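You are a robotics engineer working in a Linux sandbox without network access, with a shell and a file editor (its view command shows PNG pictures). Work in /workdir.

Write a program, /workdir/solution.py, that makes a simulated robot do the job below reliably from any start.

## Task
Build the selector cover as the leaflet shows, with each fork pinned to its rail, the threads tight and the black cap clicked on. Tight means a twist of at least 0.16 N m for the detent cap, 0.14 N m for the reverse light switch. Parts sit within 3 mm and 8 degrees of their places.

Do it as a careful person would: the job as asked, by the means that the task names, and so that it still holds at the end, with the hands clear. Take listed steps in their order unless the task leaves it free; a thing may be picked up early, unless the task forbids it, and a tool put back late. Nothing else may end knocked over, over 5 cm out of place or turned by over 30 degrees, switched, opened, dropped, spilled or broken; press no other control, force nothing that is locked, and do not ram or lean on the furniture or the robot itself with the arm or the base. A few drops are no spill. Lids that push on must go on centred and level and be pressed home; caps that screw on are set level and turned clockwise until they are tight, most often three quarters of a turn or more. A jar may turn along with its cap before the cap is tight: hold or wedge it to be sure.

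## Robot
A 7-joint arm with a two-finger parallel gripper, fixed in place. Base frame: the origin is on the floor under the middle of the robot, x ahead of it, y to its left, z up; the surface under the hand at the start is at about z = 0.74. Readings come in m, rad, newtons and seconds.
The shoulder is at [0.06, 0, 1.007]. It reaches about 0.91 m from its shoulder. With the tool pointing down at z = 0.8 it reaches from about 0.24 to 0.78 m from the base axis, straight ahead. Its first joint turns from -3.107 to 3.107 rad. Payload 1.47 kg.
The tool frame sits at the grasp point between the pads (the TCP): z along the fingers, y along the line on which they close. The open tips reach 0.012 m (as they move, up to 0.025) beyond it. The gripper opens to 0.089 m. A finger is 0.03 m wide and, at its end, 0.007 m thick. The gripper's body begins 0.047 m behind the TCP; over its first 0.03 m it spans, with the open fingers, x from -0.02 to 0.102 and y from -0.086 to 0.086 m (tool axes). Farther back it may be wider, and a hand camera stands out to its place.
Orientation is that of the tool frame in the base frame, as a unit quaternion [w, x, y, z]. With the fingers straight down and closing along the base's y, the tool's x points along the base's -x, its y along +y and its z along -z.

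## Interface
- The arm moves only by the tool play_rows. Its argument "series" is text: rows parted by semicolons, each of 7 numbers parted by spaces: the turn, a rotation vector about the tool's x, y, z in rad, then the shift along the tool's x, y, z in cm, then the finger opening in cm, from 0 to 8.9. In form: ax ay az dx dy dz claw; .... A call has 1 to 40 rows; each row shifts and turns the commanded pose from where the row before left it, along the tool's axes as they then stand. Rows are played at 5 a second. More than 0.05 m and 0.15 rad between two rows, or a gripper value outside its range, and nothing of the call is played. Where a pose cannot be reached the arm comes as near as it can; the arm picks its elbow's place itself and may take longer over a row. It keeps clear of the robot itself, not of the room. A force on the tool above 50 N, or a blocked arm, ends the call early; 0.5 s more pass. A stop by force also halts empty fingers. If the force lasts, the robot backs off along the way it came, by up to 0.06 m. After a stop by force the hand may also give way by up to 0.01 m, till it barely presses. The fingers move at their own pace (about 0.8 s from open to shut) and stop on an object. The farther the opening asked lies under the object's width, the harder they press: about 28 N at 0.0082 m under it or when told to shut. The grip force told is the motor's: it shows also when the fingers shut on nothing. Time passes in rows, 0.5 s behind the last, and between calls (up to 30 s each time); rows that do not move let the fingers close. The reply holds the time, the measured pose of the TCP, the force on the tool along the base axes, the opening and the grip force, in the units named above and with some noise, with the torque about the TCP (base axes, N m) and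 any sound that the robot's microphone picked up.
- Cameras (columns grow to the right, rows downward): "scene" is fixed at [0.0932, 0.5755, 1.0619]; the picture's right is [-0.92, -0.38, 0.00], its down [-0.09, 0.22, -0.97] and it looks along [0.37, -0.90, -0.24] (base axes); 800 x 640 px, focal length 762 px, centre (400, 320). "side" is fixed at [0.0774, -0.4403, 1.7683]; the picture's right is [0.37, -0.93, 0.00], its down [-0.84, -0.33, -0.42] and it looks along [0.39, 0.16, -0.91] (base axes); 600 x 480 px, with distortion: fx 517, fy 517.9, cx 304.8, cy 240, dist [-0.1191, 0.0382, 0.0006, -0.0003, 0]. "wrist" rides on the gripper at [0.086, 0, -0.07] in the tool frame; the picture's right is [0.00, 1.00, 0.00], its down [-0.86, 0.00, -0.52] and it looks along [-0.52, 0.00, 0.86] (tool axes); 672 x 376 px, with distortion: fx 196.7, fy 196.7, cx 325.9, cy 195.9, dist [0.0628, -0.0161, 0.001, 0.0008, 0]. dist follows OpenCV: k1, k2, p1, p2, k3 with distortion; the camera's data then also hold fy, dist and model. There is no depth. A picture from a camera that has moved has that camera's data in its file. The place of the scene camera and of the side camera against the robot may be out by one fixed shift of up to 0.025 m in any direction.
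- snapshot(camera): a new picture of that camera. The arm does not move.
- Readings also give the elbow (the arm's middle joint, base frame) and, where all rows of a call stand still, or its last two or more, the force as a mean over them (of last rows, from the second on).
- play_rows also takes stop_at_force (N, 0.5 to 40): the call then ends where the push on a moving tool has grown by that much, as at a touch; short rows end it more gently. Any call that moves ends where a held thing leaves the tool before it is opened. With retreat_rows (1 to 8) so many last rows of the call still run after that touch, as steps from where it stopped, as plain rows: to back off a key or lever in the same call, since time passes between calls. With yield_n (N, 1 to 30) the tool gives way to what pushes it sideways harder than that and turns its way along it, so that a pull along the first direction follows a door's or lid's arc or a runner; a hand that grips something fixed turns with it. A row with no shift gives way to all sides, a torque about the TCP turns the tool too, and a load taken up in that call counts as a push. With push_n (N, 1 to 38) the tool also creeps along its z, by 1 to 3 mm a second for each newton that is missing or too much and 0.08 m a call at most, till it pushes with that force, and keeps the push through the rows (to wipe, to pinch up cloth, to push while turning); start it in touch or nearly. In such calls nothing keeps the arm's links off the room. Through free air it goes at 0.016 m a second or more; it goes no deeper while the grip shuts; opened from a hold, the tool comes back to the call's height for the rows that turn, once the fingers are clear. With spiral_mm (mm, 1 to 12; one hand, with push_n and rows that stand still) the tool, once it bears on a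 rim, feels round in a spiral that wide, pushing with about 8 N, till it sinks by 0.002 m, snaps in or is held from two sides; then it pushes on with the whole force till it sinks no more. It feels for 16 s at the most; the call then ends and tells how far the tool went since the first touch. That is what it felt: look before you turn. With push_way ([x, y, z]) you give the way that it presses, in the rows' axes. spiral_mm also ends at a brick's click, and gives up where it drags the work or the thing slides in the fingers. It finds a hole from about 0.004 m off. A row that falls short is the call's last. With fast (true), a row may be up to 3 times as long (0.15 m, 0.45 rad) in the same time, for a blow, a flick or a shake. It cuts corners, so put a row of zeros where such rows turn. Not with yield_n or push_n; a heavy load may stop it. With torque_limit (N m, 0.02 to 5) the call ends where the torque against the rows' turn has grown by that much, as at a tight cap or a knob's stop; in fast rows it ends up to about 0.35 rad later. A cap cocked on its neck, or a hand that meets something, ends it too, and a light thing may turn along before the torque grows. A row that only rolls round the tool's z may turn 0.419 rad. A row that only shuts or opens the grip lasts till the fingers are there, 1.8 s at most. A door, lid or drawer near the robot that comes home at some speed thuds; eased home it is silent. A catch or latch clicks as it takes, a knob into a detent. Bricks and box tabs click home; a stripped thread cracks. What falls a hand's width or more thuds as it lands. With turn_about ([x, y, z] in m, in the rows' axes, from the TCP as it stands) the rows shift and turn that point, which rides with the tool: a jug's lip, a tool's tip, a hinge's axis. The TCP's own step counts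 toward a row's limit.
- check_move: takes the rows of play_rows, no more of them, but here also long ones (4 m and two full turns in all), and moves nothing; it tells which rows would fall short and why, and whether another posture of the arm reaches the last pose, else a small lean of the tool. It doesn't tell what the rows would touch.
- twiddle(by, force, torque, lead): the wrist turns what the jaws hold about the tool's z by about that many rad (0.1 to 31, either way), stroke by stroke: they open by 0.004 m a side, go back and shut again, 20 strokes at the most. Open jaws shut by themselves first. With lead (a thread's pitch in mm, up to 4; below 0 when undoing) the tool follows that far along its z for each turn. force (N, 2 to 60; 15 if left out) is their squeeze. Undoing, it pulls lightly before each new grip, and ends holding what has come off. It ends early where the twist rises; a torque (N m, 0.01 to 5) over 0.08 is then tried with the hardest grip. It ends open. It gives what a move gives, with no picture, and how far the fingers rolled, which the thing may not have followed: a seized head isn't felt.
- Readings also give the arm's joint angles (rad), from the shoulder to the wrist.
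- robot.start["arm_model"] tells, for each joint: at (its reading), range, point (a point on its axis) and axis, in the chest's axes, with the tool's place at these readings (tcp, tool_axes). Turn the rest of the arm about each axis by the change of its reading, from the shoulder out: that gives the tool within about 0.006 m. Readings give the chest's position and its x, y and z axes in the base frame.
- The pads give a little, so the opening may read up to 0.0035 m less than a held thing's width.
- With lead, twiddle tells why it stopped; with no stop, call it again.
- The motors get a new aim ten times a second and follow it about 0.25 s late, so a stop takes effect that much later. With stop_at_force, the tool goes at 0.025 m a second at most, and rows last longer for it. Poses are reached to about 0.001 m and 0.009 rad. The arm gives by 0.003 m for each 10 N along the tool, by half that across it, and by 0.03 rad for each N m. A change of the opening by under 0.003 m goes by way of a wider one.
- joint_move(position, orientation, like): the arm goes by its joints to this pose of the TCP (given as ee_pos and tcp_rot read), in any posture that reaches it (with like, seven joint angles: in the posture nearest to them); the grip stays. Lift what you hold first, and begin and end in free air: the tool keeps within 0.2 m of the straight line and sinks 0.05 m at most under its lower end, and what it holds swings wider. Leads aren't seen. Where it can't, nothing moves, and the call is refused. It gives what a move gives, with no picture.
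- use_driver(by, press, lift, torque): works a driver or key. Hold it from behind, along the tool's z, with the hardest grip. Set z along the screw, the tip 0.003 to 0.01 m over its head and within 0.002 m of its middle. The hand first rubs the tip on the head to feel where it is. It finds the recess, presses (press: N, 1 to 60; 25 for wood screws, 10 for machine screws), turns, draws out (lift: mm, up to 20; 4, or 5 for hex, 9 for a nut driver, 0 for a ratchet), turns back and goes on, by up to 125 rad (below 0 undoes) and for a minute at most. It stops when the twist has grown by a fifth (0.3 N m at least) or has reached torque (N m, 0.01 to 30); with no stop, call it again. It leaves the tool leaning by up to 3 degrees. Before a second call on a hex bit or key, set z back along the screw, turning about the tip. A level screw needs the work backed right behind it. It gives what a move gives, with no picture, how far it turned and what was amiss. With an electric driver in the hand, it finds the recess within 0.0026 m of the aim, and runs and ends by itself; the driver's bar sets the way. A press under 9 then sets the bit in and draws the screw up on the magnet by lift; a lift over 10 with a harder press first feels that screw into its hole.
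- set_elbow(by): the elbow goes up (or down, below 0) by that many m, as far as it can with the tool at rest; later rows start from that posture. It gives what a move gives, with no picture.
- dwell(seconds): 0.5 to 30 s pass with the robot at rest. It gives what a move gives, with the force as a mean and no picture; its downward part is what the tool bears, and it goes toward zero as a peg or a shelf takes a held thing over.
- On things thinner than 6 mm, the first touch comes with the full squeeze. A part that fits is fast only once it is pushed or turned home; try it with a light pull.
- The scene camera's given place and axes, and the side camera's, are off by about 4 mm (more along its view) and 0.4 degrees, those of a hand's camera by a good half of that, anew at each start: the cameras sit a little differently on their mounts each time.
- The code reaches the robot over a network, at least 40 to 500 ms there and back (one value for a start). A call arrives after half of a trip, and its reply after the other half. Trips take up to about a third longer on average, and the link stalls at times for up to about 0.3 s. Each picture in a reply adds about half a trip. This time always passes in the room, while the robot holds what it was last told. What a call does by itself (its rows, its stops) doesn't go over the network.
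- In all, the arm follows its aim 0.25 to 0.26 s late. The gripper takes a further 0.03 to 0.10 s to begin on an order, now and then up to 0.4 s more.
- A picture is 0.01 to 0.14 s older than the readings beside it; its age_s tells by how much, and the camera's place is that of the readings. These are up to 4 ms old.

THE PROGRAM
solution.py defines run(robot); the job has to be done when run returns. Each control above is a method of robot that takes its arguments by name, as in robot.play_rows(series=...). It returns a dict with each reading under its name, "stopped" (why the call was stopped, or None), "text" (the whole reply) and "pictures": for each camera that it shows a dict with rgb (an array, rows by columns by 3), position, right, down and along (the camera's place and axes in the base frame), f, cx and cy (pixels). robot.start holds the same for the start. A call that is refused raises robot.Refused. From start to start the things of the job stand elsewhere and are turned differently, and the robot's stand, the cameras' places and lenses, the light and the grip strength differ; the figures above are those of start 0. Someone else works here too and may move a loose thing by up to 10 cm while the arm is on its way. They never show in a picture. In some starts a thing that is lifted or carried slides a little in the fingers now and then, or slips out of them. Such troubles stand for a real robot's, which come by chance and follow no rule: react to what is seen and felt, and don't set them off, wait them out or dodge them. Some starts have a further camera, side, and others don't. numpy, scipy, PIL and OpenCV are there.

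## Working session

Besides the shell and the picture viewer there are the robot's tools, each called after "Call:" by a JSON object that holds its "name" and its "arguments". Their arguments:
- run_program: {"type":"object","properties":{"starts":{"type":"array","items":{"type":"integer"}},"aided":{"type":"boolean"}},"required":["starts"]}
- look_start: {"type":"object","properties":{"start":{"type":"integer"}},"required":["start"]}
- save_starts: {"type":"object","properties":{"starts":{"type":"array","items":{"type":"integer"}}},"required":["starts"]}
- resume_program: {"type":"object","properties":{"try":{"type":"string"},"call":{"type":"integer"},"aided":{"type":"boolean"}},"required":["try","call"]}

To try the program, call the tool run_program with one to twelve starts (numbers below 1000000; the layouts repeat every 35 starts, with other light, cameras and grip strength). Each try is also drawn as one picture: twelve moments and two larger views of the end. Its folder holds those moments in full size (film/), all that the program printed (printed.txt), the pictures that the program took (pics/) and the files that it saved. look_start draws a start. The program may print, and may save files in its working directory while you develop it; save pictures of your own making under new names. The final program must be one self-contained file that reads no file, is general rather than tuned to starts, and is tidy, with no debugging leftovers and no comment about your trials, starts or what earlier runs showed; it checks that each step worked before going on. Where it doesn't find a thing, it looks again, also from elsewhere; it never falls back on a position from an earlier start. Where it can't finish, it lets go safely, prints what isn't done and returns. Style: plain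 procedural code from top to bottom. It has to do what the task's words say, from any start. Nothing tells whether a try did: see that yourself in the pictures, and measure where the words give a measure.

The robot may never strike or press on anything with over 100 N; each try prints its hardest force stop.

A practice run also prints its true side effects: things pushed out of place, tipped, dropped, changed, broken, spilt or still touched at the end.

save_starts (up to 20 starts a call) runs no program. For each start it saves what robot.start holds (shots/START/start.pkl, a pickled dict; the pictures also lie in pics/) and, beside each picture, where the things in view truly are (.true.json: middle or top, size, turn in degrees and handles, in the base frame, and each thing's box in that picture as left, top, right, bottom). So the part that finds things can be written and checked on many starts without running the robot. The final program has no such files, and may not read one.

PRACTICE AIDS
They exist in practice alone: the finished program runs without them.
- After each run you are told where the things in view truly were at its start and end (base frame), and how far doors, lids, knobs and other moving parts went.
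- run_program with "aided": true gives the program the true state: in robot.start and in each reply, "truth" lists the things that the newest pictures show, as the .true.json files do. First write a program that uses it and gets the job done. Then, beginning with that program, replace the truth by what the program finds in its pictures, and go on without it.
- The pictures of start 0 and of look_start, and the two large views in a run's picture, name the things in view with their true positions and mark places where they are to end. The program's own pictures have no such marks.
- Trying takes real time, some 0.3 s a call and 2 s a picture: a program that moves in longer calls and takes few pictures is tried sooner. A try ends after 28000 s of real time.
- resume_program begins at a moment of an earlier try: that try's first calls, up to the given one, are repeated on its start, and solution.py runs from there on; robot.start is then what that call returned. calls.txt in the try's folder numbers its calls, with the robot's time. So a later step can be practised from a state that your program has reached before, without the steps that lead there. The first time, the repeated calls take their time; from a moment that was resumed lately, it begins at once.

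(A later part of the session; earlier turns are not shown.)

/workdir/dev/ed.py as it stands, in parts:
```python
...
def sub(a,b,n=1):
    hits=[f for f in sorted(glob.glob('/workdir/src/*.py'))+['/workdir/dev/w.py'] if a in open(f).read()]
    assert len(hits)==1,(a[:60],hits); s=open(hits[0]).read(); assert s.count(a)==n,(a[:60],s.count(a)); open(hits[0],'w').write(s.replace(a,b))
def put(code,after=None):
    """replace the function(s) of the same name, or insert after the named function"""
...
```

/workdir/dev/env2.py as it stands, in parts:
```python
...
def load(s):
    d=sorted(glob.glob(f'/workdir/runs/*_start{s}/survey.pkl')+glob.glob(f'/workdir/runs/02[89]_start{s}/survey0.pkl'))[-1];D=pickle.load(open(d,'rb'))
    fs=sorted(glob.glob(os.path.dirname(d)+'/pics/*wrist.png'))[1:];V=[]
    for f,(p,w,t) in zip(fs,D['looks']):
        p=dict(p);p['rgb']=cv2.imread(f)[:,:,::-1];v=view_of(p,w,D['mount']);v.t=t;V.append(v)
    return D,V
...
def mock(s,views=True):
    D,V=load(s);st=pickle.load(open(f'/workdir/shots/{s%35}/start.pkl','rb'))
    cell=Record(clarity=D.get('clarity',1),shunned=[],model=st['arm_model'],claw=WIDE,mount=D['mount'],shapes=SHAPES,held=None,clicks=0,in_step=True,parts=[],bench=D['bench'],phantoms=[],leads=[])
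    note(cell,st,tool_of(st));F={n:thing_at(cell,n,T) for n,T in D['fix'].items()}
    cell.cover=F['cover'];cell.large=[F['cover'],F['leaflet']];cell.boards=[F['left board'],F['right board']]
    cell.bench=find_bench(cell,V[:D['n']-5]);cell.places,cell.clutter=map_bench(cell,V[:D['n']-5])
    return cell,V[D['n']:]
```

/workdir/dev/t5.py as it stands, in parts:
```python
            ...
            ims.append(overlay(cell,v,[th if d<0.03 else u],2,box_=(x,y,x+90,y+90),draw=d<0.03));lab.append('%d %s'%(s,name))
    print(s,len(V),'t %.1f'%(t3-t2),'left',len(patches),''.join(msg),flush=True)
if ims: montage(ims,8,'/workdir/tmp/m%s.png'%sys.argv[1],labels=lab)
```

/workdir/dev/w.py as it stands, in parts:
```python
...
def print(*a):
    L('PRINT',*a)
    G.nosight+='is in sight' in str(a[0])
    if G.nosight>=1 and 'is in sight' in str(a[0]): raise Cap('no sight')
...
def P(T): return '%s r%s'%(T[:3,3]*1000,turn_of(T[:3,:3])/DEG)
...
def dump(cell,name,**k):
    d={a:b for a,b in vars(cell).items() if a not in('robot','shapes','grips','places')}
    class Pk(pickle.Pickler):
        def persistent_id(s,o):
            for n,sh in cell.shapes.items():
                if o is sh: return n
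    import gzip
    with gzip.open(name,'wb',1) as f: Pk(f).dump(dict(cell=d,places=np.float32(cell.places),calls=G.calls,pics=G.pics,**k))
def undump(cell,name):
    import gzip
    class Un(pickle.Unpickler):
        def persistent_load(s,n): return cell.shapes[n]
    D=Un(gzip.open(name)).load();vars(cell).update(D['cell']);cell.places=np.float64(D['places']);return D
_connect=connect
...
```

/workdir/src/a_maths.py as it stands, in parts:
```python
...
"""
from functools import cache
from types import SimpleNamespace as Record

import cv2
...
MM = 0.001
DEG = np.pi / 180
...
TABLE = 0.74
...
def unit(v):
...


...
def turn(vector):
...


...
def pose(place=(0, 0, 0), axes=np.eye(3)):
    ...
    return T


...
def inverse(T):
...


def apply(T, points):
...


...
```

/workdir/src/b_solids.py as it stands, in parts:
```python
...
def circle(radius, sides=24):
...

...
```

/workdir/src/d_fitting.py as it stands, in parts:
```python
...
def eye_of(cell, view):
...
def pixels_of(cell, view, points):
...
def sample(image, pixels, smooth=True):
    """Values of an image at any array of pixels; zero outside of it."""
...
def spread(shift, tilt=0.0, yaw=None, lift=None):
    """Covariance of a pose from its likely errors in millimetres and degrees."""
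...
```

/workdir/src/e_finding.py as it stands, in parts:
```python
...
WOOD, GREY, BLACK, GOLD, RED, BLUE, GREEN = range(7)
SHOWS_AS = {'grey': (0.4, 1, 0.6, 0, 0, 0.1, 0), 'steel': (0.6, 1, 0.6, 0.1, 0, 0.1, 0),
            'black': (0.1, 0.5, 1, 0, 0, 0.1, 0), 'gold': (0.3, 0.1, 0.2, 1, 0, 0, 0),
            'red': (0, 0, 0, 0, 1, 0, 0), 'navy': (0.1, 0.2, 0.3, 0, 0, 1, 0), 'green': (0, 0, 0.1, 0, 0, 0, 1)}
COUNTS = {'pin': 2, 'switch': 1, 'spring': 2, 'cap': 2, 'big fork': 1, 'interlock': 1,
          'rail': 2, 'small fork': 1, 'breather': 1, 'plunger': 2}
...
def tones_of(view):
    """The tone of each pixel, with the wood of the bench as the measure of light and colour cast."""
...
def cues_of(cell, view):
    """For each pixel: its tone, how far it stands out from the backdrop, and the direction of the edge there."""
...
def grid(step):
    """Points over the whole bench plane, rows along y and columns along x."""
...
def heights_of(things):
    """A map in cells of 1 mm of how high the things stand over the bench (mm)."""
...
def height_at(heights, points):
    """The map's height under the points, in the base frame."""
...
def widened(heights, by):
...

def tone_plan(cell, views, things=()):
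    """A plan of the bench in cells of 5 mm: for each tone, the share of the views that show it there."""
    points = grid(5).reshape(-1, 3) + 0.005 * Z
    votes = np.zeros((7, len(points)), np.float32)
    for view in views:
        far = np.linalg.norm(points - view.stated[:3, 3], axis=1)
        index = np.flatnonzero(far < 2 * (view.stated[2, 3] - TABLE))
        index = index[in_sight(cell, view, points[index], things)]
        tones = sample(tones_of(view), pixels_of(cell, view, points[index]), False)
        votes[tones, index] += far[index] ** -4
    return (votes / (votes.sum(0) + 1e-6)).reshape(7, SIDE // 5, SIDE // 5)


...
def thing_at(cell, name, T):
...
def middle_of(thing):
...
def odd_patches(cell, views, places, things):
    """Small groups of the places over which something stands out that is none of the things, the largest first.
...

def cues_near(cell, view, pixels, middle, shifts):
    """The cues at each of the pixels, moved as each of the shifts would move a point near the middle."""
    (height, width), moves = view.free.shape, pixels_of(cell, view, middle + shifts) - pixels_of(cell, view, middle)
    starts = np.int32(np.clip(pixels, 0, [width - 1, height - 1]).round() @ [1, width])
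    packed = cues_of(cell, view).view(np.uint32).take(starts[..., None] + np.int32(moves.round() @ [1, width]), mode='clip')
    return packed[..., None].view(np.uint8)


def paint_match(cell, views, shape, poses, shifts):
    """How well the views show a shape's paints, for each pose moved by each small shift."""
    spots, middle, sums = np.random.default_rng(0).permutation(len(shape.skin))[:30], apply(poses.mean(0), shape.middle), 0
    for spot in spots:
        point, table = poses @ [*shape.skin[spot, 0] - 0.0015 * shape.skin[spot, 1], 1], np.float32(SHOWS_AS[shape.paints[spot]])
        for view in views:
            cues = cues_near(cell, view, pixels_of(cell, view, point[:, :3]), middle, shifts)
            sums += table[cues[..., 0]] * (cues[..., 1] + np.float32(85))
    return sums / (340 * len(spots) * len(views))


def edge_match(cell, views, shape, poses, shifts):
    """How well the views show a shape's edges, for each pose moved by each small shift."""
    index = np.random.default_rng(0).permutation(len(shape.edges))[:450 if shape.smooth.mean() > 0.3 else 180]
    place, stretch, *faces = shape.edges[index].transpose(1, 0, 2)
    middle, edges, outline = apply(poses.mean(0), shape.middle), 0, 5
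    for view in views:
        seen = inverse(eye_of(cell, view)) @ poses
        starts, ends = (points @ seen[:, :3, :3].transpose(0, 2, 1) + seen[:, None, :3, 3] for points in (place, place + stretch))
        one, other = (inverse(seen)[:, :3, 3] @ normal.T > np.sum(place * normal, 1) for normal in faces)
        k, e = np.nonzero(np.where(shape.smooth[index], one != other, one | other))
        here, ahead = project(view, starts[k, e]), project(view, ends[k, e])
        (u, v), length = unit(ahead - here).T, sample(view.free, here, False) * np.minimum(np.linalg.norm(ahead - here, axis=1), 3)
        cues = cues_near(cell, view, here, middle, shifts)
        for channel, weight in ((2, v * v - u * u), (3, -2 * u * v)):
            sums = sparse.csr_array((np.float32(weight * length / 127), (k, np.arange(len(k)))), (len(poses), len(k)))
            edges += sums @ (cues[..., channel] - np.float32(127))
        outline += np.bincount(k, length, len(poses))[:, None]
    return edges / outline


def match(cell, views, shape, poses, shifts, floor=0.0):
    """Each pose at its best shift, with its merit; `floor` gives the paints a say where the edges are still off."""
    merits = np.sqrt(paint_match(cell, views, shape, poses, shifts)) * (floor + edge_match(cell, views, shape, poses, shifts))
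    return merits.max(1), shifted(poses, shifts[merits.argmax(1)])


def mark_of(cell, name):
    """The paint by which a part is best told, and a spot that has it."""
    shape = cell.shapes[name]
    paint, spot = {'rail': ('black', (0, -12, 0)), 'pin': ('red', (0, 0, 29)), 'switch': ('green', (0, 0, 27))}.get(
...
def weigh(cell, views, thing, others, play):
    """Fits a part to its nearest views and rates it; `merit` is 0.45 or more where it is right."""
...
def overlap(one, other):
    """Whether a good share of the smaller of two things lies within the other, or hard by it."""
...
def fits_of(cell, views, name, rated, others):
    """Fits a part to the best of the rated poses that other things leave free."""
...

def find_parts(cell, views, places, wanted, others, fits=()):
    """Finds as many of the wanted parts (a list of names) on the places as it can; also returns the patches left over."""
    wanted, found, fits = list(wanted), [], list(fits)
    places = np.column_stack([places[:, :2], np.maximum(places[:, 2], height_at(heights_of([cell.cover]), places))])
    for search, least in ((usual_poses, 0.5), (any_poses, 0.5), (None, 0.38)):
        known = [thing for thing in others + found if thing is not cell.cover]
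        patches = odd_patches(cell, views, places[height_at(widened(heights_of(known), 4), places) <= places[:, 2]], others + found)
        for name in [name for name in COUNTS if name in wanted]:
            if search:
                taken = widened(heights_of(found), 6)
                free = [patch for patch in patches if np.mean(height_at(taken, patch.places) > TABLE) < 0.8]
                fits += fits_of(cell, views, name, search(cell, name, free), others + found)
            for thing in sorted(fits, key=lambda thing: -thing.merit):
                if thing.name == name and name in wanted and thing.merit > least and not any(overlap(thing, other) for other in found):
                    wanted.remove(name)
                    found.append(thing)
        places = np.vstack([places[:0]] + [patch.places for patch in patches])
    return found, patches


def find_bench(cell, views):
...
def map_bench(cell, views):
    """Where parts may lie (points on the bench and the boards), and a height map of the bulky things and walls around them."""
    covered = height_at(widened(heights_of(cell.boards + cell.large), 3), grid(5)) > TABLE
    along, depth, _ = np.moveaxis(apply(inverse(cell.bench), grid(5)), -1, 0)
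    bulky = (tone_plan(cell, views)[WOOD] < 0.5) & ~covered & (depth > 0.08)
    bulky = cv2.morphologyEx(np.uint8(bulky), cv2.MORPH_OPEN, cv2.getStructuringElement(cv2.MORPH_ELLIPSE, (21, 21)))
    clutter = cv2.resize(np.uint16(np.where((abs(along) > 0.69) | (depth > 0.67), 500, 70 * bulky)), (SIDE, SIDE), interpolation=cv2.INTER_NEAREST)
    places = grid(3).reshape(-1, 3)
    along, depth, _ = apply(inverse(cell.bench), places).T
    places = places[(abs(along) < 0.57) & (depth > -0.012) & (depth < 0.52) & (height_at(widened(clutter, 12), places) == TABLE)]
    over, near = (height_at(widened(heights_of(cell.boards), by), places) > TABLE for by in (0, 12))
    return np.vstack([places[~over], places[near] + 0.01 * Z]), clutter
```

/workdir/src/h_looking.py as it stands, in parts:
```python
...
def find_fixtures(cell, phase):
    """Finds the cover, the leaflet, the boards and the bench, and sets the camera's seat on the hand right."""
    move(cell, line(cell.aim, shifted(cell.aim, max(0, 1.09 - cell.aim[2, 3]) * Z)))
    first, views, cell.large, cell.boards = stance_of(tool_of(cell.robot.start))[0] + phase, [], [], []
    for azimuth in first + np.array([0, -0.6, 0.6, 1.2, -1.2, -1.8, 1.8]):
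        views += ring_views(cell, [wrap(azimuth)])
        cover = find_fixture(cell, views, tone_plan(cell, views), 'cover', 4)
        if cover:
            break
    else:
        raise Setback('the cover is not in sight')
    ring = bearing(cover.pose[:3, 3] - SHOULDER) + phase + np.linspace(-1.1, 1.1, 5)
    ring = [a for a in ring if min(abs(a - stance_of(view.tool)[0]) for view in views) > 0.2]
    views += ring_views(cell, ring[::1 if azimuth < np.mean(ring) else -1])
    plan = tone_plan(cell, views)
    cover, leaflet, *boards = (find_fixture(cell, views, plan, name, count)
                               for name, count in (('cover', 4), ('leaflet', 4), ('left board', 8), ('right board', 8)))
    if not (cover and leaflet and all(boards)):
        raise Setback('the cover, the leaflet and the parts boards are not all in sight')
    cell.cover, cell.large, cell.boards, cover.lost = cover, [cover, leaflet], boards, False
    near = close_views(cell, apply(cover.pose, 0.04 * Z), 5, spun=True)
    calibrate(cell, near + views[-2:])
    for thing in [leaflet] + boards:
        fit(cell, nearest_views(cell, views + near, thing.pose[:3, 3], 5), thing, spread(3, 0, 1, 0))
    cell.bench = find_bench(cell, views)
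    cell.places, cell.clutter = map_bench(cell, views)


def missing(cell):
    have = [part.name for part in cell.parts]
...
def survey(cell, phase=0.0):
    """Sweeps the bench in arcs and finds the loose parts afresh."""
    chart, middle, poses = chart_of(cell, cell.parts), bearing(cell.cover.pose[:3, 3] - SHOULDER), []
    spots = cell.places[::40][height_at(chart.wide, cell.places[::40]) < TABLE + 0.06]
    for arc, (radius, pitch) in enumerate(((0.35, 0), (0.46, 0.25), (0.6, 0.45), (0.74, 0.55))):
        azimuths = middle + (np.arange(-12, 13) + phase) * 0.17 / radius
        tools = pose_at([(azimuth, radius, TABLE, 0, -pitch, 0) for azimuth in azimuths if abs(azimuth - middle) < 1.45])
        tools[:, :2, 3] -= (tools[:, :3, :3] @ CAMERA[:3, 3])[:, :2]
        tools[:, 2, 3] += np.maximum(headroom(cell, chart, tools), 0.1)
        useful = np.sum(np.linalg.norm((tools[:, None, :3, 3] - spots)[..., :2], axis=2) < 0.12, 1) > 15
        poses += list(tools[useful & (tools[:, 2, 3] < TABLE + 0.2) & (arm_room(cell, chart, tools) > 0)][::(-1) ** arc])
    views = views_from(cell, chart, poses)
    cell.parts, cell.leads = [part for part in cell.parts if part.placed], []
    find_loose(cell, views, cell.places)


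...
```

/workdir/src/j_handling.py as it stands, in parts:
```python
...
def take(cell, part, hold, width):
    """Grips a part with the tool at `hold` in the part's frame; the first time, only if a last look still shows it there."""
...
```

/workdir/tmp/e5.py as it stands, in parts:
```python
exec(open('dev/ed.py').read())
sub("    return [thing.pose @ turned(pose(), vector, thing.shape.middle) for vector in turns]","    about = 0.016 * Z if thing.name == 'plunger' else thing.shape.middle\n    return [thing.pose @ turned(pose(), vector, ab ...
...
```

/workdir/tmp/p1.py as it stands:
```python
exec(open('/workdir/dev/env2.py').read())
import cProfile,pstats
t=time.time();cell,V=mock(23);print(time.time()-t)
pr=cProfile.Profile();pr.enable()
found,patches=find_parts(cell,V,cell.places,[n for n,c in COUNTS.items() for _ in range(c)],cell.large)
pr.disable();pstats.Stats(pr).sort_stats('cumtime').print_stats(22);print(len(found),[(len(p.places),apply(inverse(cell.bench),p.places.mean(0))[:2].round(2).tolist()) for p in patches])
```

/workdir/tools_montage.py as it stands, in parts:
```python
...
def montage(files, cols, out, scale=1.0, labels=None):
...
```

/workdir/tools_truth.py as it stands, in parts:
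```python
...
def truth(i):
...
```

```bash
cd /workdir; cat > tmp/e6.py <<'E'
exec(open('dev/ed.py').read())
put('''def paint_match(cell, views, shape, poses, shifts):
    """How well the views show a shape's paints, for each pose moved by each small shift."""
    spots, middle = np.random.default_rng(0).permutation(len(shape.skin))[:30], apply(poses.mean(0), shape.middle)
    core = (shape.skin[spots, 0] - 0.0015 * shape.skin[spots, 1]) @ poses[:, :3, :3].transpose(0, 2, 1) + poses[:, None, :3, 3]
    tables, sums = np.uint16(10 * np.array([SHOWS_AS[paint] for paint in shape.paints[spots]])), 0
    for view in views:
        moves = moves_of(cell, view, middle, shifts)
        for pixels, table in zip(pixels_of(cell, view, core).transpose(1, 0, 2), tables):
            cues = cues_near(cell, view, pixels, moves)
            sums += table.take(cues[..., 0]) * (cues[..., 1] + np.float32(85))
    return sums / (3400 * len(spots) * len(views))


def cues_near(cell, view, pixels, moves):
    """The cues at each of the pixels, moved on by each of the moves."""
    height, width = view.free.shape
    starts = np.int32(pixels[:, 0].clip(0, width - 1) + 0.5) + width * np.int32(pixels[:, 1].clip(0, height - 1) + 0.5)
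    return cues_of(cell, view).view(np.uint32).take(starts[:, None] + moves, mode='clip')[..., None].view(np.uint8)


def moves_of(cell, view, point, shifts):
    """By how many pixels, counted row by row, each of the shifts moves a point."""
    return np.int32((pixels_of(cell, view, point + shifts) - pixels_of(cell, view, point)).round() @ [1, view.free.shape[1]])


def nearest_views(cell, views, point, count, things=()):
    near = sorted(views, key=lambda view: np.linalg.norm(view.stated[:3, 3] - point))
    return list(islice((view for view in near if in_sight(cell, view, point[None], things)[0]), count))


def in_sight(cell, view, points, things):
    """Which points are in the picture, with neither the hand nor one of the things in front."""
    clear = sample(view.free, pixels_of(cell, view, points), False) > 0
    eye = eye_of(cell, view)[:3, 3]
    ways, lengths = unit(points - eye), np.linalg.norm(points - eye, axis=1)
    for thing in things:
        offset = middle_of(thing) - eye
        along = np.minimum(ways @ offset, lengths)
        near = clear & (offset @ offset - 2 * along * (ways @ offset) + along ** 2 < thing.shape.radius ** 2)
        if near.any():
            back = inverse(thing.pose)
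            clear[near] = ~hidden_by(thing.shape, apply(back, points[near]), apply(back, eye))
    return clear


def hidden_by(shape, points, eye):
    """Which points the shape hides from the eye (all in the shape's frame)."""
    above = np.float32(points) @ shape.planes[:, :3].T + (shape.planes[:, 3] + np.float32(0.2 * MM))
    rate = np.float32(unit(eye - points)) @ shape.planes[:, :3].T + np.float32(1e-9)
    crossing = -above / rate
    enter = np.maximum.reduceat(np.where(rate < 0, crossing, 0), shape.firsts, axis=1)
    leave = np.minimum.reduceat(np.where(rate > 0, crossing, 1), shape.firsts, axis=1)
    return (np.maximum(enter, 0) < leave).any(1)


def best_views(cell, views, points, things, count=4):
    """For each view, the points of which it is one of the nearest clear views."""
    far = np.array([np.linalg.norm(points - view.stated[:3, 3], axis=1) for view in views], np.float32)
    for view, row, near in zip(views, far, far <= np.minimum(np.sort(far, 0)[:2 * count][-1], 0.5)):
        near[near] = in_sight(cell, view, points[near], things)
        row[~near] = np.inf
    return np.isfinite(far) & (far <= np.sort(far, 0)[:count][-1])
''',after='cues_near')
sub("cues = cues_near(cell, view, here, middle, shifts)","cues = cues_near(cell, view, here, moves_of(cell, view, middle, shifts))")
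sub("from functools import cache\n","from functools import cache\nfrom itertools import islice\n")
sub("    cell.places, cell.clutter = map_bench(cell, views)\n\n\ndef missing","    cell.overviews = views\n    cell.places, cell.clutter = map_bench(cell, views)\n\n\ndef missing")
sub("    cell.parts, cell.leads = [part for part in cell.parts if part.placed], []\n","    cell.places, cell.clutter = map_bench(cell, cell.overviews + views)\n    cell.parts, cell.leads = [part for part in cell.parts if part.placed], []\n")
sub("if a not in('robot','shapes','grips','places')","if a not in('robot','shapes','grips','places','overviews')")
sub("vars(cell).update(D['cell']);","vars(cell).update(D['cell']);cell.overviews=[];")
E
python tmp/e6.py; sed -i "s/map_bench(cell,V\[:D\['n'\]-5\])/map_bench(cell,V[:D['n']-5]+V[D['n']:])/" dev/env2.py; python tmp/p1.py | cut -c1-1200 | grep -v "^$" | sed 's/\/workdir\/src\///' | head -32
```

```text
1.6151599884033203
         6400716 function calls (6400656 primitive calls) in 28.022 seconds
   Ordered by: cumulative time
   List reduced from 333 to 22 due to restriction <22>
   ncalls  tottime  percall  cumtime  percall filename:lineno(function)
        1    0.010    0.010   28.022   28.022 e_finding.py:354(find_parts)
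      914    0.047    0.000   15.756    0.017 e_finding.py:259(match)
      914    2.695    0.003   11.655    0.013 e_finding.py:239(edge_match)
       10    0.035    0.003   10.653    1.065 e_finding.py:282(usual_poses)
       12    0.005    0.000    8.341    0.695 e_finding.py:344(fits_of)
      252    0.047    0.000    5.716    0.023 e_finding.py:273(jiggled)
        3    0.187    0.062    5.616    1.872 e_finding.py:170(odd_patches)
     1020    1.097    0.001    5.122    0.005 e_finding.py:226(paint_match)
    97146    1.517    0.000    3.804    0.000 e_finding.py:214(cues_near)
     4542    0.712    0.000    3.671    0.001 d_fitting.py:57(in_sight)
       60    0.001    0.000    3.631    0.061 e_finding.py:328(best_twin)
       99    0.004    0.000    3.626    0.037 e_finding.py:317(weigh)
        2    0.015    0.008    3.044    1.522 e_finding.py:297(any_poses)
       98    0.135    0.001    2.780    0.028 d_fitting.py:111(fit)
    32428    2.182    0.000    2.653    0.000 d_fitting.py:31(project)
    97416    0.646    0.000    2.407    0.000 e_finding.py:47(cues_of)
    21273    0.064    0.000    2.242    0.000 d_fitting.py:45(pixels_of)
   126248    1.920    0.000    1.920    0.000 {method 'reduce' of 'numpy.ufunc' objects}
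        9    0.101    0.011    1.818    0.202 e_finding.py:161(best_views)
   191556    1.801    0.000    1.801    0.000 {method 'take' of 'numpy.ndarray' objects}
      602    0.008    0.000    1.631    0.003 e_finding.py:144(nearest_views)
15 [(64, [0.37, 0.12]), (46, [-0.42, 0.46]), (49, [0.37, 0.15]), (30, [-0.52, 0.25]), (45, [-0.42, 0.48]), (32, [-0.54, 0.25]), (46, [0.37, 0.22]), (33, [-0.42, 0.44]), (41, [0.37, 0.2]), (38, [-0.42, 0.51]), (22, [-0.43, 0.26]), (17, [-0.44, 0.25]), (19, [-0.56, 0.25]), (31, [0.37, 0.17]), (30, [0.4, 0.17]), (27, [0.37, 0.24]), (18, [0.35, 0.13]), (17, [-0.5, 0.24]), (14, [-0.41, 0.42]), (22, [-0.15, 0.08]), (21, [0.16, 0.51]), (20, [0.37, 0.26]), (19, [0.35, 0.2]), (21, [0.39, 0.13]), (15, [0.23, 0.04]), (14, [0.35, 0.21]), (17, [0.39, 0.15]), (16, [0.39, 0.22]), (14, [0.39, 0.19]), (16, [0.09, 0.2]), (11, [0.24, 0.05]), (12, [0.4, 0.29]), (8, [0.36, 0.14]), (6, [-0.43, 0.25]), (6, [0.15, 0.49]), (7, [-0.15, 0.09]), (9, [0.23, 0.08]), (9, [0.22, 0.1]), (8, [-0.41, 0.41]), (6, [-0.47, 0.24]), (8, [-0.21, 0.07]), (7, [0.15, 0.3]), (7, [0.11, 0.06]), (7, [-0.18, 0.07]), (7, [-0.34, 0.17]), (3, [-0.44, 0.26]), (7, [0.2, 0.29]), (6, [-0.15, 0.25]), (5, [-0.41, 0.43]), (6, [0.27, 0.17]), (6, [0.08, 0.21]), (6, [0.4, 0.08]), (6, [0.02, 0.37]), (5, [0.4, 0.1]), (5, [-0.23, 0.17]), (5, [-0.23, 0.07]), (5, [-0.4, 0.15]), (5, [0.45, 0.2]), (4, [0.41, 0.28]), (4, [0.06, 0.25]), (4, [0.21, 0.
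```

```bash
cd /workdir; cat > tmp/l1.py <<'E'
exec(open('/workdir/dev/env2.py').read())
ims=[]
for s in map(int,sys.argv[1:]):
    cell,V=mock(s);found,patches=find_parts(cell,V,cell.places,[n for n,c in COUNTS.items() for _ in range(c)],cell.large)
    print([(f.name,round(f.merit,2)) for f in found])
    a,d=np.meshgrid(np.arange(-0.62,0.62,0.0015),np.arange(0.55,-0.05,-0.0015));P=apply(cell.bench,np.stack([a,d,0*a+0.005],-1)).reshape(-1,3)
    ch=best_views(cell,V,P,[],1);im=np.zeros((len(P),3),np.uint8)
    for v,i in zip(V,ch): im[i]=sample(v.rgb,pixels_of(cell,v,P[i]))[:,::-1]
    im=im.reshape(a.shape+(3,)).copy()
    for h,col in((cell.clutter,(0,255,255)),(heights_of(found),(0,255,0))):
        c=np.uint8(height_at(h,P).reshape(a.shape)>TABLE);im[cv2.morphologyEx(c,cv2.MORPH_GRADIENT,np.ones((2,2)))>0]=col
    for p in patches:
        for x,y,_ in apply(inverse(cell.bench),p.places): cv2.circle(im,(int((x+0.62)/0.0015),int((0.55-y)/0.0015)),0,(255,0,255),-1)
    ims.append(im)
    v=nearest_views(cell,V,apply(cell.bench,[-0.43,0.3,0.02]),1)[0];ims.append(v.rgb[:,:,::-1].copy());ims.append(np.uint8([[60,140,200],[160,160,160],[0,0,0],[0,255,255],[0,0,255],[255,0,0],[0,255,0]])[tones_of(v)])
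montage(ims,2,'/workdir/tmp/a.png')
E
python tmp/l1.py 23
```

```text
[('pin', np.float64(0.75)), ('pin', np.float64(0.71)), ('switch', np.float64(0.54)), ('spring', np.float64(0.62)), ('spring', np.float64(0.53)), ('cap', np.float64(0.69)), ('cap', np.float64(0.61)), ('big fork', np.float64(0.72)), ('interlock', np.float64(0.63)), ('rail', np.float64(0.67)), ('breather', np.float64(0.61)), ('plunger', np.float64(0.64)), ('plunger', np.float64(0.6)), ('small fork', np.float64(0.51)), ('rail', np.float64(0.49))]
```

View /workdir/tmp/a.png

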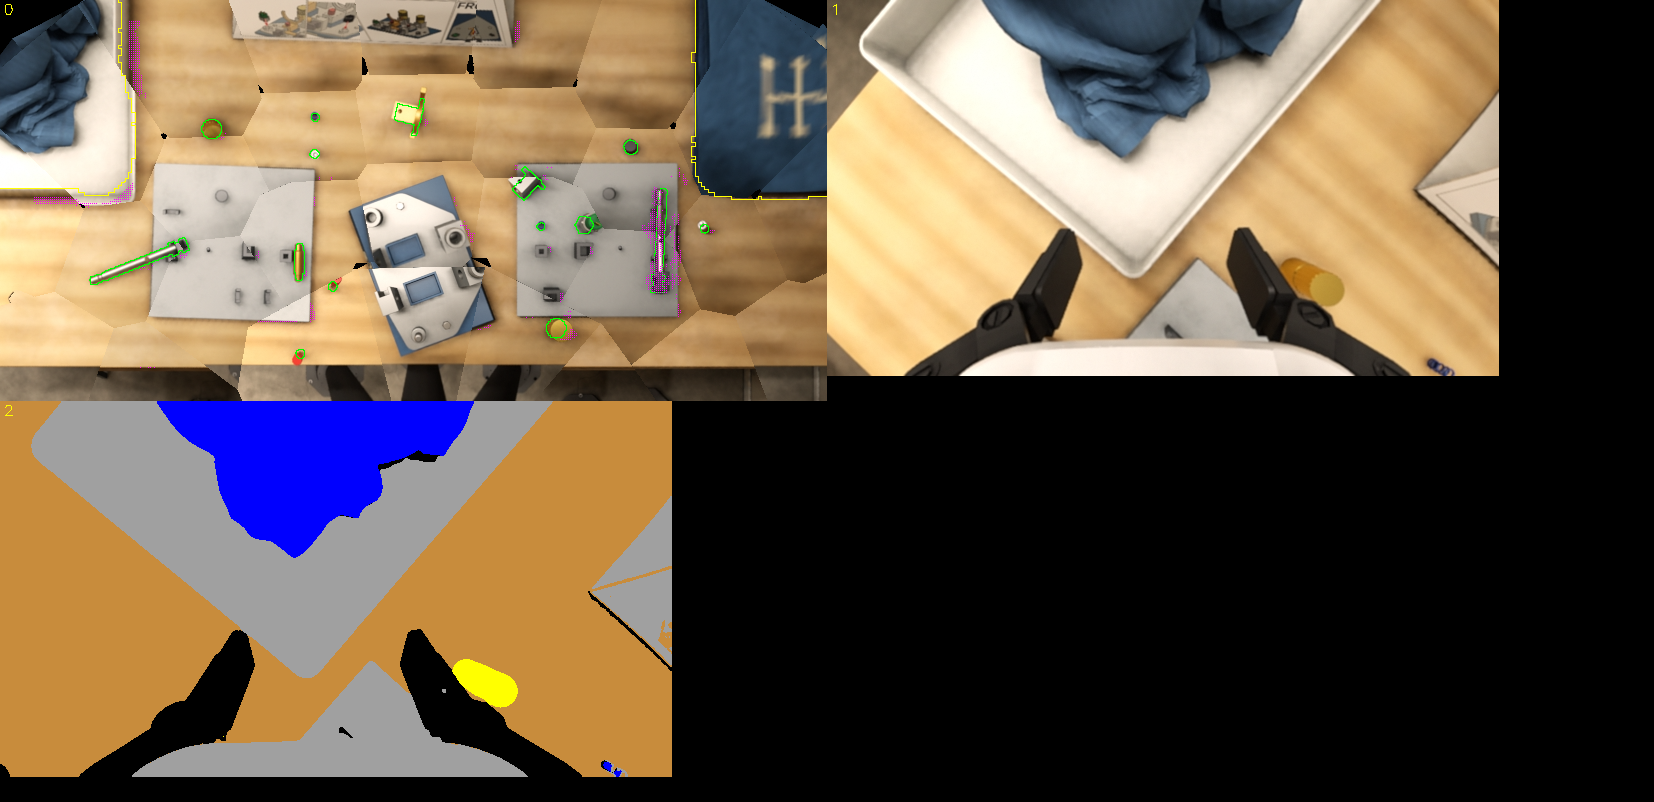

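```bash
cd /workdir; cat > tmp/e7.py <<'E'
exec(open('dev/ed.py').read())
sub("    cell.overviews = views\n","")
sub("    cell.places, cell.clutter = map_bench(cell, cell.overviews + views)\n","")
sub("def tone_plan(cell, views, things=()):","def tone_plan(cell, views, height=0.005):")
sub("points = grid(5).reshape(-1, 3) + 0.005 * Z\n","points = grid(5).reshape(-1, 3) + height * Z\n")
sub("in_sight(cell, view, points[index], things)]\n        tones","in_sight(cell, view, points[index], [])]\n        tones")
sub("bulky = (tone_plan(cell, views)[WOOD] < 0.5) & ~covered","bulky = (np.minimum(tone_plan(cell, views), tone_plan(cell, views, 0.05))[WOOD] < 0.5) & ~covered")
put('''def find_parts(cell, views, places, wanted, others, fits=()):
    """Finds as many of the wanted parts (a list of names) on the places as it can; also returns the patches left over."""
    wanted, found, fits = list(wanted), [], list(fits)
    places = np.column_stack([places[:, :2], np.maximum(places[:, 2], height_at(heights_of([cell.cover]), places))])
    for search, least in ((usual_poses, 0.5), (any_poses, 0.5), (None, 0.38)):
        if search:
            known = widened(heights_of([thing for thing in others + found if thing is not cell.cover]), 4)
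            patches = odd_patches(cell, views, places[height_at(known, places) <= places[:, 2]], others + found)
        for name in [name for name in COUNTS if name in wanted]:
            if search:
                fits += fits_of(cell, views, name, search(cell, name, patches), others + found)
            for thing in sorted(fits, key=lambda thing: -thing.merit):
                if thing.name == name and name in wanted and thing.merit > least and not any(overlap(thing, other) for other in found):
                    wanted.remove(name)
                    found.append(thing)
            taken = widened(heights_of(found), 6)
            patches = [patch for patch in patches if np.mean(height_at(taken, patch.places) > TABLE) < 0.8]
        places = np.vstack([places[:0]] + [patch.places for patch in patches])
    return found, patches
''')
E
python tmp/e7.py; sed -i "s/map_bench(cell,V\[:D\['n'\]-5\]+V\[D\['n'\]:\])/map_bench(cell,V[:D['n']-5])/" dev/env2.py; sed -i "s/,'left',len(patches),/,'left',sum(len(p.places)>4 for p in patches),'low',[(f.name,round(float(f.merit),2)) for f in found if f.merit<0.5],/" dev/t5.py
(python dev/t5.py 21 22 23 26 27 28 29 30 31 32 33 34 0 1 2 3 > tmp/o1.txt 2>&1 &  python dev/t5.py 4 5 6 7 8 9 10 11 12 13 14 15 16 17 18 19 20 > tmp/o2.txt 2>&1; wait); cat tmp/o1.txt tmp/o2.txt
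```

```text
21 24 t 19.9 left 35 low [] 
    cap tilt 0/0 d 312 m 0.65 | true m 0.27
22 27 t 18.2 left 16 low [] 
23 30 t 25.8 left 35 low [('rail', 0.49)] 
    rail tilt 0/3 d 5 m 0.49 | true m 0.63
26 27 t 22.3 left 37 low [('rail', 0.47), ('rail', 0.38)] 
    rail tilt 3/91 d 3 m 0.38 | true m 0.62
27 26 t 17.9 left 33 low [] 
28 23 t 21.4 left 19 low [('switch', 0.48), ('small fork', 0.43)] 
29 25 t 23.1 left 33 low [('small fork', 0.5)] 
30 22 t 24.1 left 27 low [] 
31 25 t 20.9 left 39 low [] 
    rail tilt 90/178 d 557 m 0.69 | true m 0.02
32 21 t 18.2 left 25 low [] 
    rail tilt 0/83 d 1 m 0.52 | true m 0.63
33 27 t 22.8 left 37 low [] 
    big fork tilt 0/0 d 95 m 0.76 | true m 0.01
    breather tilt 0/12 d 1 m 0.51 | true m 0.50
34 26 t 27.1 left 25 low [('switch', 0.49), ('spring', 0.44), ('rail', 0.45), ('plunger', 0.49)] 
    rail tilt 2/3 d 5 m 0.45 | true m 0.59
0 24 t 19.0 left 25 low [] 
1 25 t 16.7 left 19 low [] 
2 21 t 19.6 left 40 low [] 
3 23 t 23.5 left 15 low [('switch', 0.47)] 
4 21 t 20.7 left 41 low [] 
5 22 t 23.4 left 46 low [] 
6 27 t 22.7 left 36 low [('switch', 0.48)] 
7 28 t 21.1 left 38 low [('switch', 0.47)] 
8 29 t 18.3 left 32 low [] 
9 25 t 23.3 left 32 low [('plunger', 0.47)] 
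10 26 t 25.7 left 32 low [('switch', 0.49), ('spring', 0.46)] 
11 24 t 27.5 left 25 low [('switch', 0.42), ('rail', 0.49), ('rail', 0.45), ('small fork', 0.47), ('plunger', 0.49), ('plunger', 0.43)] 
    breather tilt 0/10 d 2 m 0.54 | true m 0.52
12 21 t 21.3 left 29 low [('small fork', 0.39)] 
13 25 t 22.2 left 28 low [] 
    small fork tilt 0/0 d 1000 m 0.00 | true m 0.22
14 25 t 25.3 left 33 low [('switch', 0.49), ('plunger', 0.49)] 
15 25 t 27.3 left 35 low [('switch', 0.39), ('rail', 0.46), ('small fork', 0.46), ('breather', 0.44), ('plunger', 0.49), ('plunger', 0.43)] 
    breather tilt 35/45 d 2 m 0.44 | true m 0.37
16 29 t 27.9 left 23 low [('cap', 0.5), ('rail', 0.49), ('breather', 0.46), ('plunger', 0.48)] 
    switch tilt 0/0 d 1000 m 0.00 | true m 0.20
    breather tilt 0/10 d 1 m 0.46 | true m 0.42
17 25 t 24.6 left 28 low [('rail', 0.45)] 
    rail tilt 6/177 d 5 m 0.45 | true m 0.48
18 26 t 18.9 left 26 low [] 
    rail tilt 0/89 d 1 m 0.60 | true m 0.69
19 24 t 18.7 left 34 low [] 
20 26 t 21.3 left 51 low [('switch', 0.5)] 
```

```bash
cd /workdir; grep -h -A9 "locate -> <rail" runs/027*/log.txt | grep -o "locate -> <rail.*\|TRUE.*" | grep -B1 TRUE | grep -v "^--" | paste - - | sed 's/locate -> <rail//' | cut -c1-110 | head -30
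cat > tmp/r1.py <<'E'
exec(open('/workdir/dev/env2.py').read())
for s in (32,18,26,23,34,17):
    cell,V=mock(s);found=[thing_at(cell,n,T) for n,T,m in pickle.load(open(f'/workdir/tmp/found/{s}.pkl','rb'))]
    for f in found:
        if f.name!='rail': continue
        t=min([t for t in truth(s) if 'rail' in t['name']],key=lambda t:np.linalg.norm(middle_of(f)-t['centre']));out=[]
        for T in [pose(y*MM*Y,turn(r*np.pi/2*Y)) for r in(0,1) for y in(0,-5,5)]:
            g=thing_at(cell,'rail',f.pose@T);weigh(cell,V,g,cell.large,spread(3,12))
            out.append('%d/%.0f:%.2f,%.0f'%(np.arccos(g.pose[2,2])/DEG,np.linalg.norm(middle_of(g)-t['centre'])*1000,g.merit,g.evidence))
        print(s,t['tilt'],*out)
E
python tmp/r1.py
```

```text
 [358. 213. 750.] tilt 89 m0.61>	TRUE [0.5 0.5 0.4] tilt 90 vs 89
 [ 41. 731. 753.] tilt 81 m0.53>	TRUE [ 0.5 -0.5 -0.2] tilt 83 vs 81
 [ 344. -622.  759.] tilt 179 m0.46>	TRUE [ 0.3  0.3 -0.1] tilt 1 vs 179
 [274. 135. 750.] tilt 6 m0.53>	TRUE [ 0.2  0.6 -1. ] tilt 1 vs 2
 [272. 403. 759.] tilt 174 m0.58>	TRUE [ 0.1  0.7 -0.1] tilt 1 vs 178
 [710. -93. 749.] tilt 179 m0.65>	TRUE [-0.3  0.4 -0.3] tilt 0 vs 179
 [366. 227. 749.] tilt 3 m0.62>	TRUE [-0.7  0.2  0.5] tilt 0 vs 2
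 [828. -31. 750.] tilt 90 m0.57>	TRUE [-0.   0.3 -1.3] tilt 90 vs 90
 [ 52. 724. 750.] tilt 91 m0.55>	TRUE [-0.5  0.4  0.4] tilt 90 vs 91
 [700.  40. 749.] tilt 2 m0.56>	TRUE [-0.1 -0.5  0.2] tilt 0 vs 1
 [ -9. 331. 758.] tilt 2 m0.59>	TRUE [ 0.2  0.2 -0.8] tilt 0 vs 1
 [636. 394. 762.] tilt 179 m0.44>	TRUE [ 1.   0.2 -1.2] tilt 1 vs 179
 [686. -79. 758.] tilt 5 m0.47>	TRUE [-0.3  0.3 -0.6] tilt 1 vs 0
 [230. 537. 759.] tilt 1 m0.55>	TRUE [ 0.  -0.2 -2.2] tilt 1 vs 3
 [577.  38. 758.] tilt 2 m0.53>	TRUE [ 0.9  0.6 -0.7] tilt 0 vs 1
 [282. 542. 759.] tilt 1 m0.55>	TRUE [-0.1 -0.1 -0.3] tilt 0 vs 1
 [557.  35. 749.] tilt 178 m0.60>	TRUE [ 0.1 -0.  -0.6] tilt 1 vs 179
 [ 757. -129.  752.] tilt 91 m0.62>	TRUE [0.1 0.4 0.3] tilt 89 vs 90
 [204. 516. 759.] tilt 4 m0.39>	TRUE [-0.4  0.3 -5.6] tilt 3 vs 4
32 1 1/0:0.66,306 1/5:0.37,79 2/5:0.42,139 94/0:0.53,213 88/5:0.33,60 96/6:0.41,123
32 0 83/1:0.53,199 80/6:0.38,83 85/6:0.36,83 179/1:0.61,273 178/6:0.38,96 179/7:0.37,103
18 1 178/1:0.65,286 177/6:0.40,124 177/6:0.39,119 87/1:0.60,242 85/6:0.41,122 89/6:0.40,114
18 0 89/1:0.60,227 95/4:0.44,121 92/5:0.45,127 179/1:0.70,288 178/4:0.48,143 178/6:0.47,141
26 90 89/2:0.47,137 87/6:0.28,14 87/6:0.27,7 3/1:0.41,98 4/6:0.27,4 1/6:0.28,9
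26 3 95/3:0.37,82 87/5:0.31,51 88/7:0.28,28 177/3:0.40,108 174/4:0.32,55 176/7:0.27,31
23 6 5/1:0.67,271 6/5:0.47,147 7/5:0.44,131 92/1:0.58,217 93/4:0.44,139 92/7:0.45,146
23 0 3/5:0.48,145 3/9:0.28,28 3/6:0.37,73 87/5:0.45,122 88/9:0.28,17 91/5:0.37,67
34 2 1/0:0.64,263 1/5:0.41,110 2/7:0.39,108 86/0:0.56,218 93/7:0.41,106 85/7:0.40,114
34 2 2/5:0.45,127 3/7:0.35,73 3/7:0.36,68 91/6:0.39,85 87/6:0.33,57 89/6:0.35,61
17 0 179/1:0.62,239 179/5:0.39,95 179/7:0.39,92 84/1:0.53,174 85/5:0.39,88 94/7:0.38,86
17 6 177/5:0.44,132 177/7:0.33,61 175/8:0.31,48 87/5:0.41,108 84/7:0.33,57 83/8:0.33,60
```

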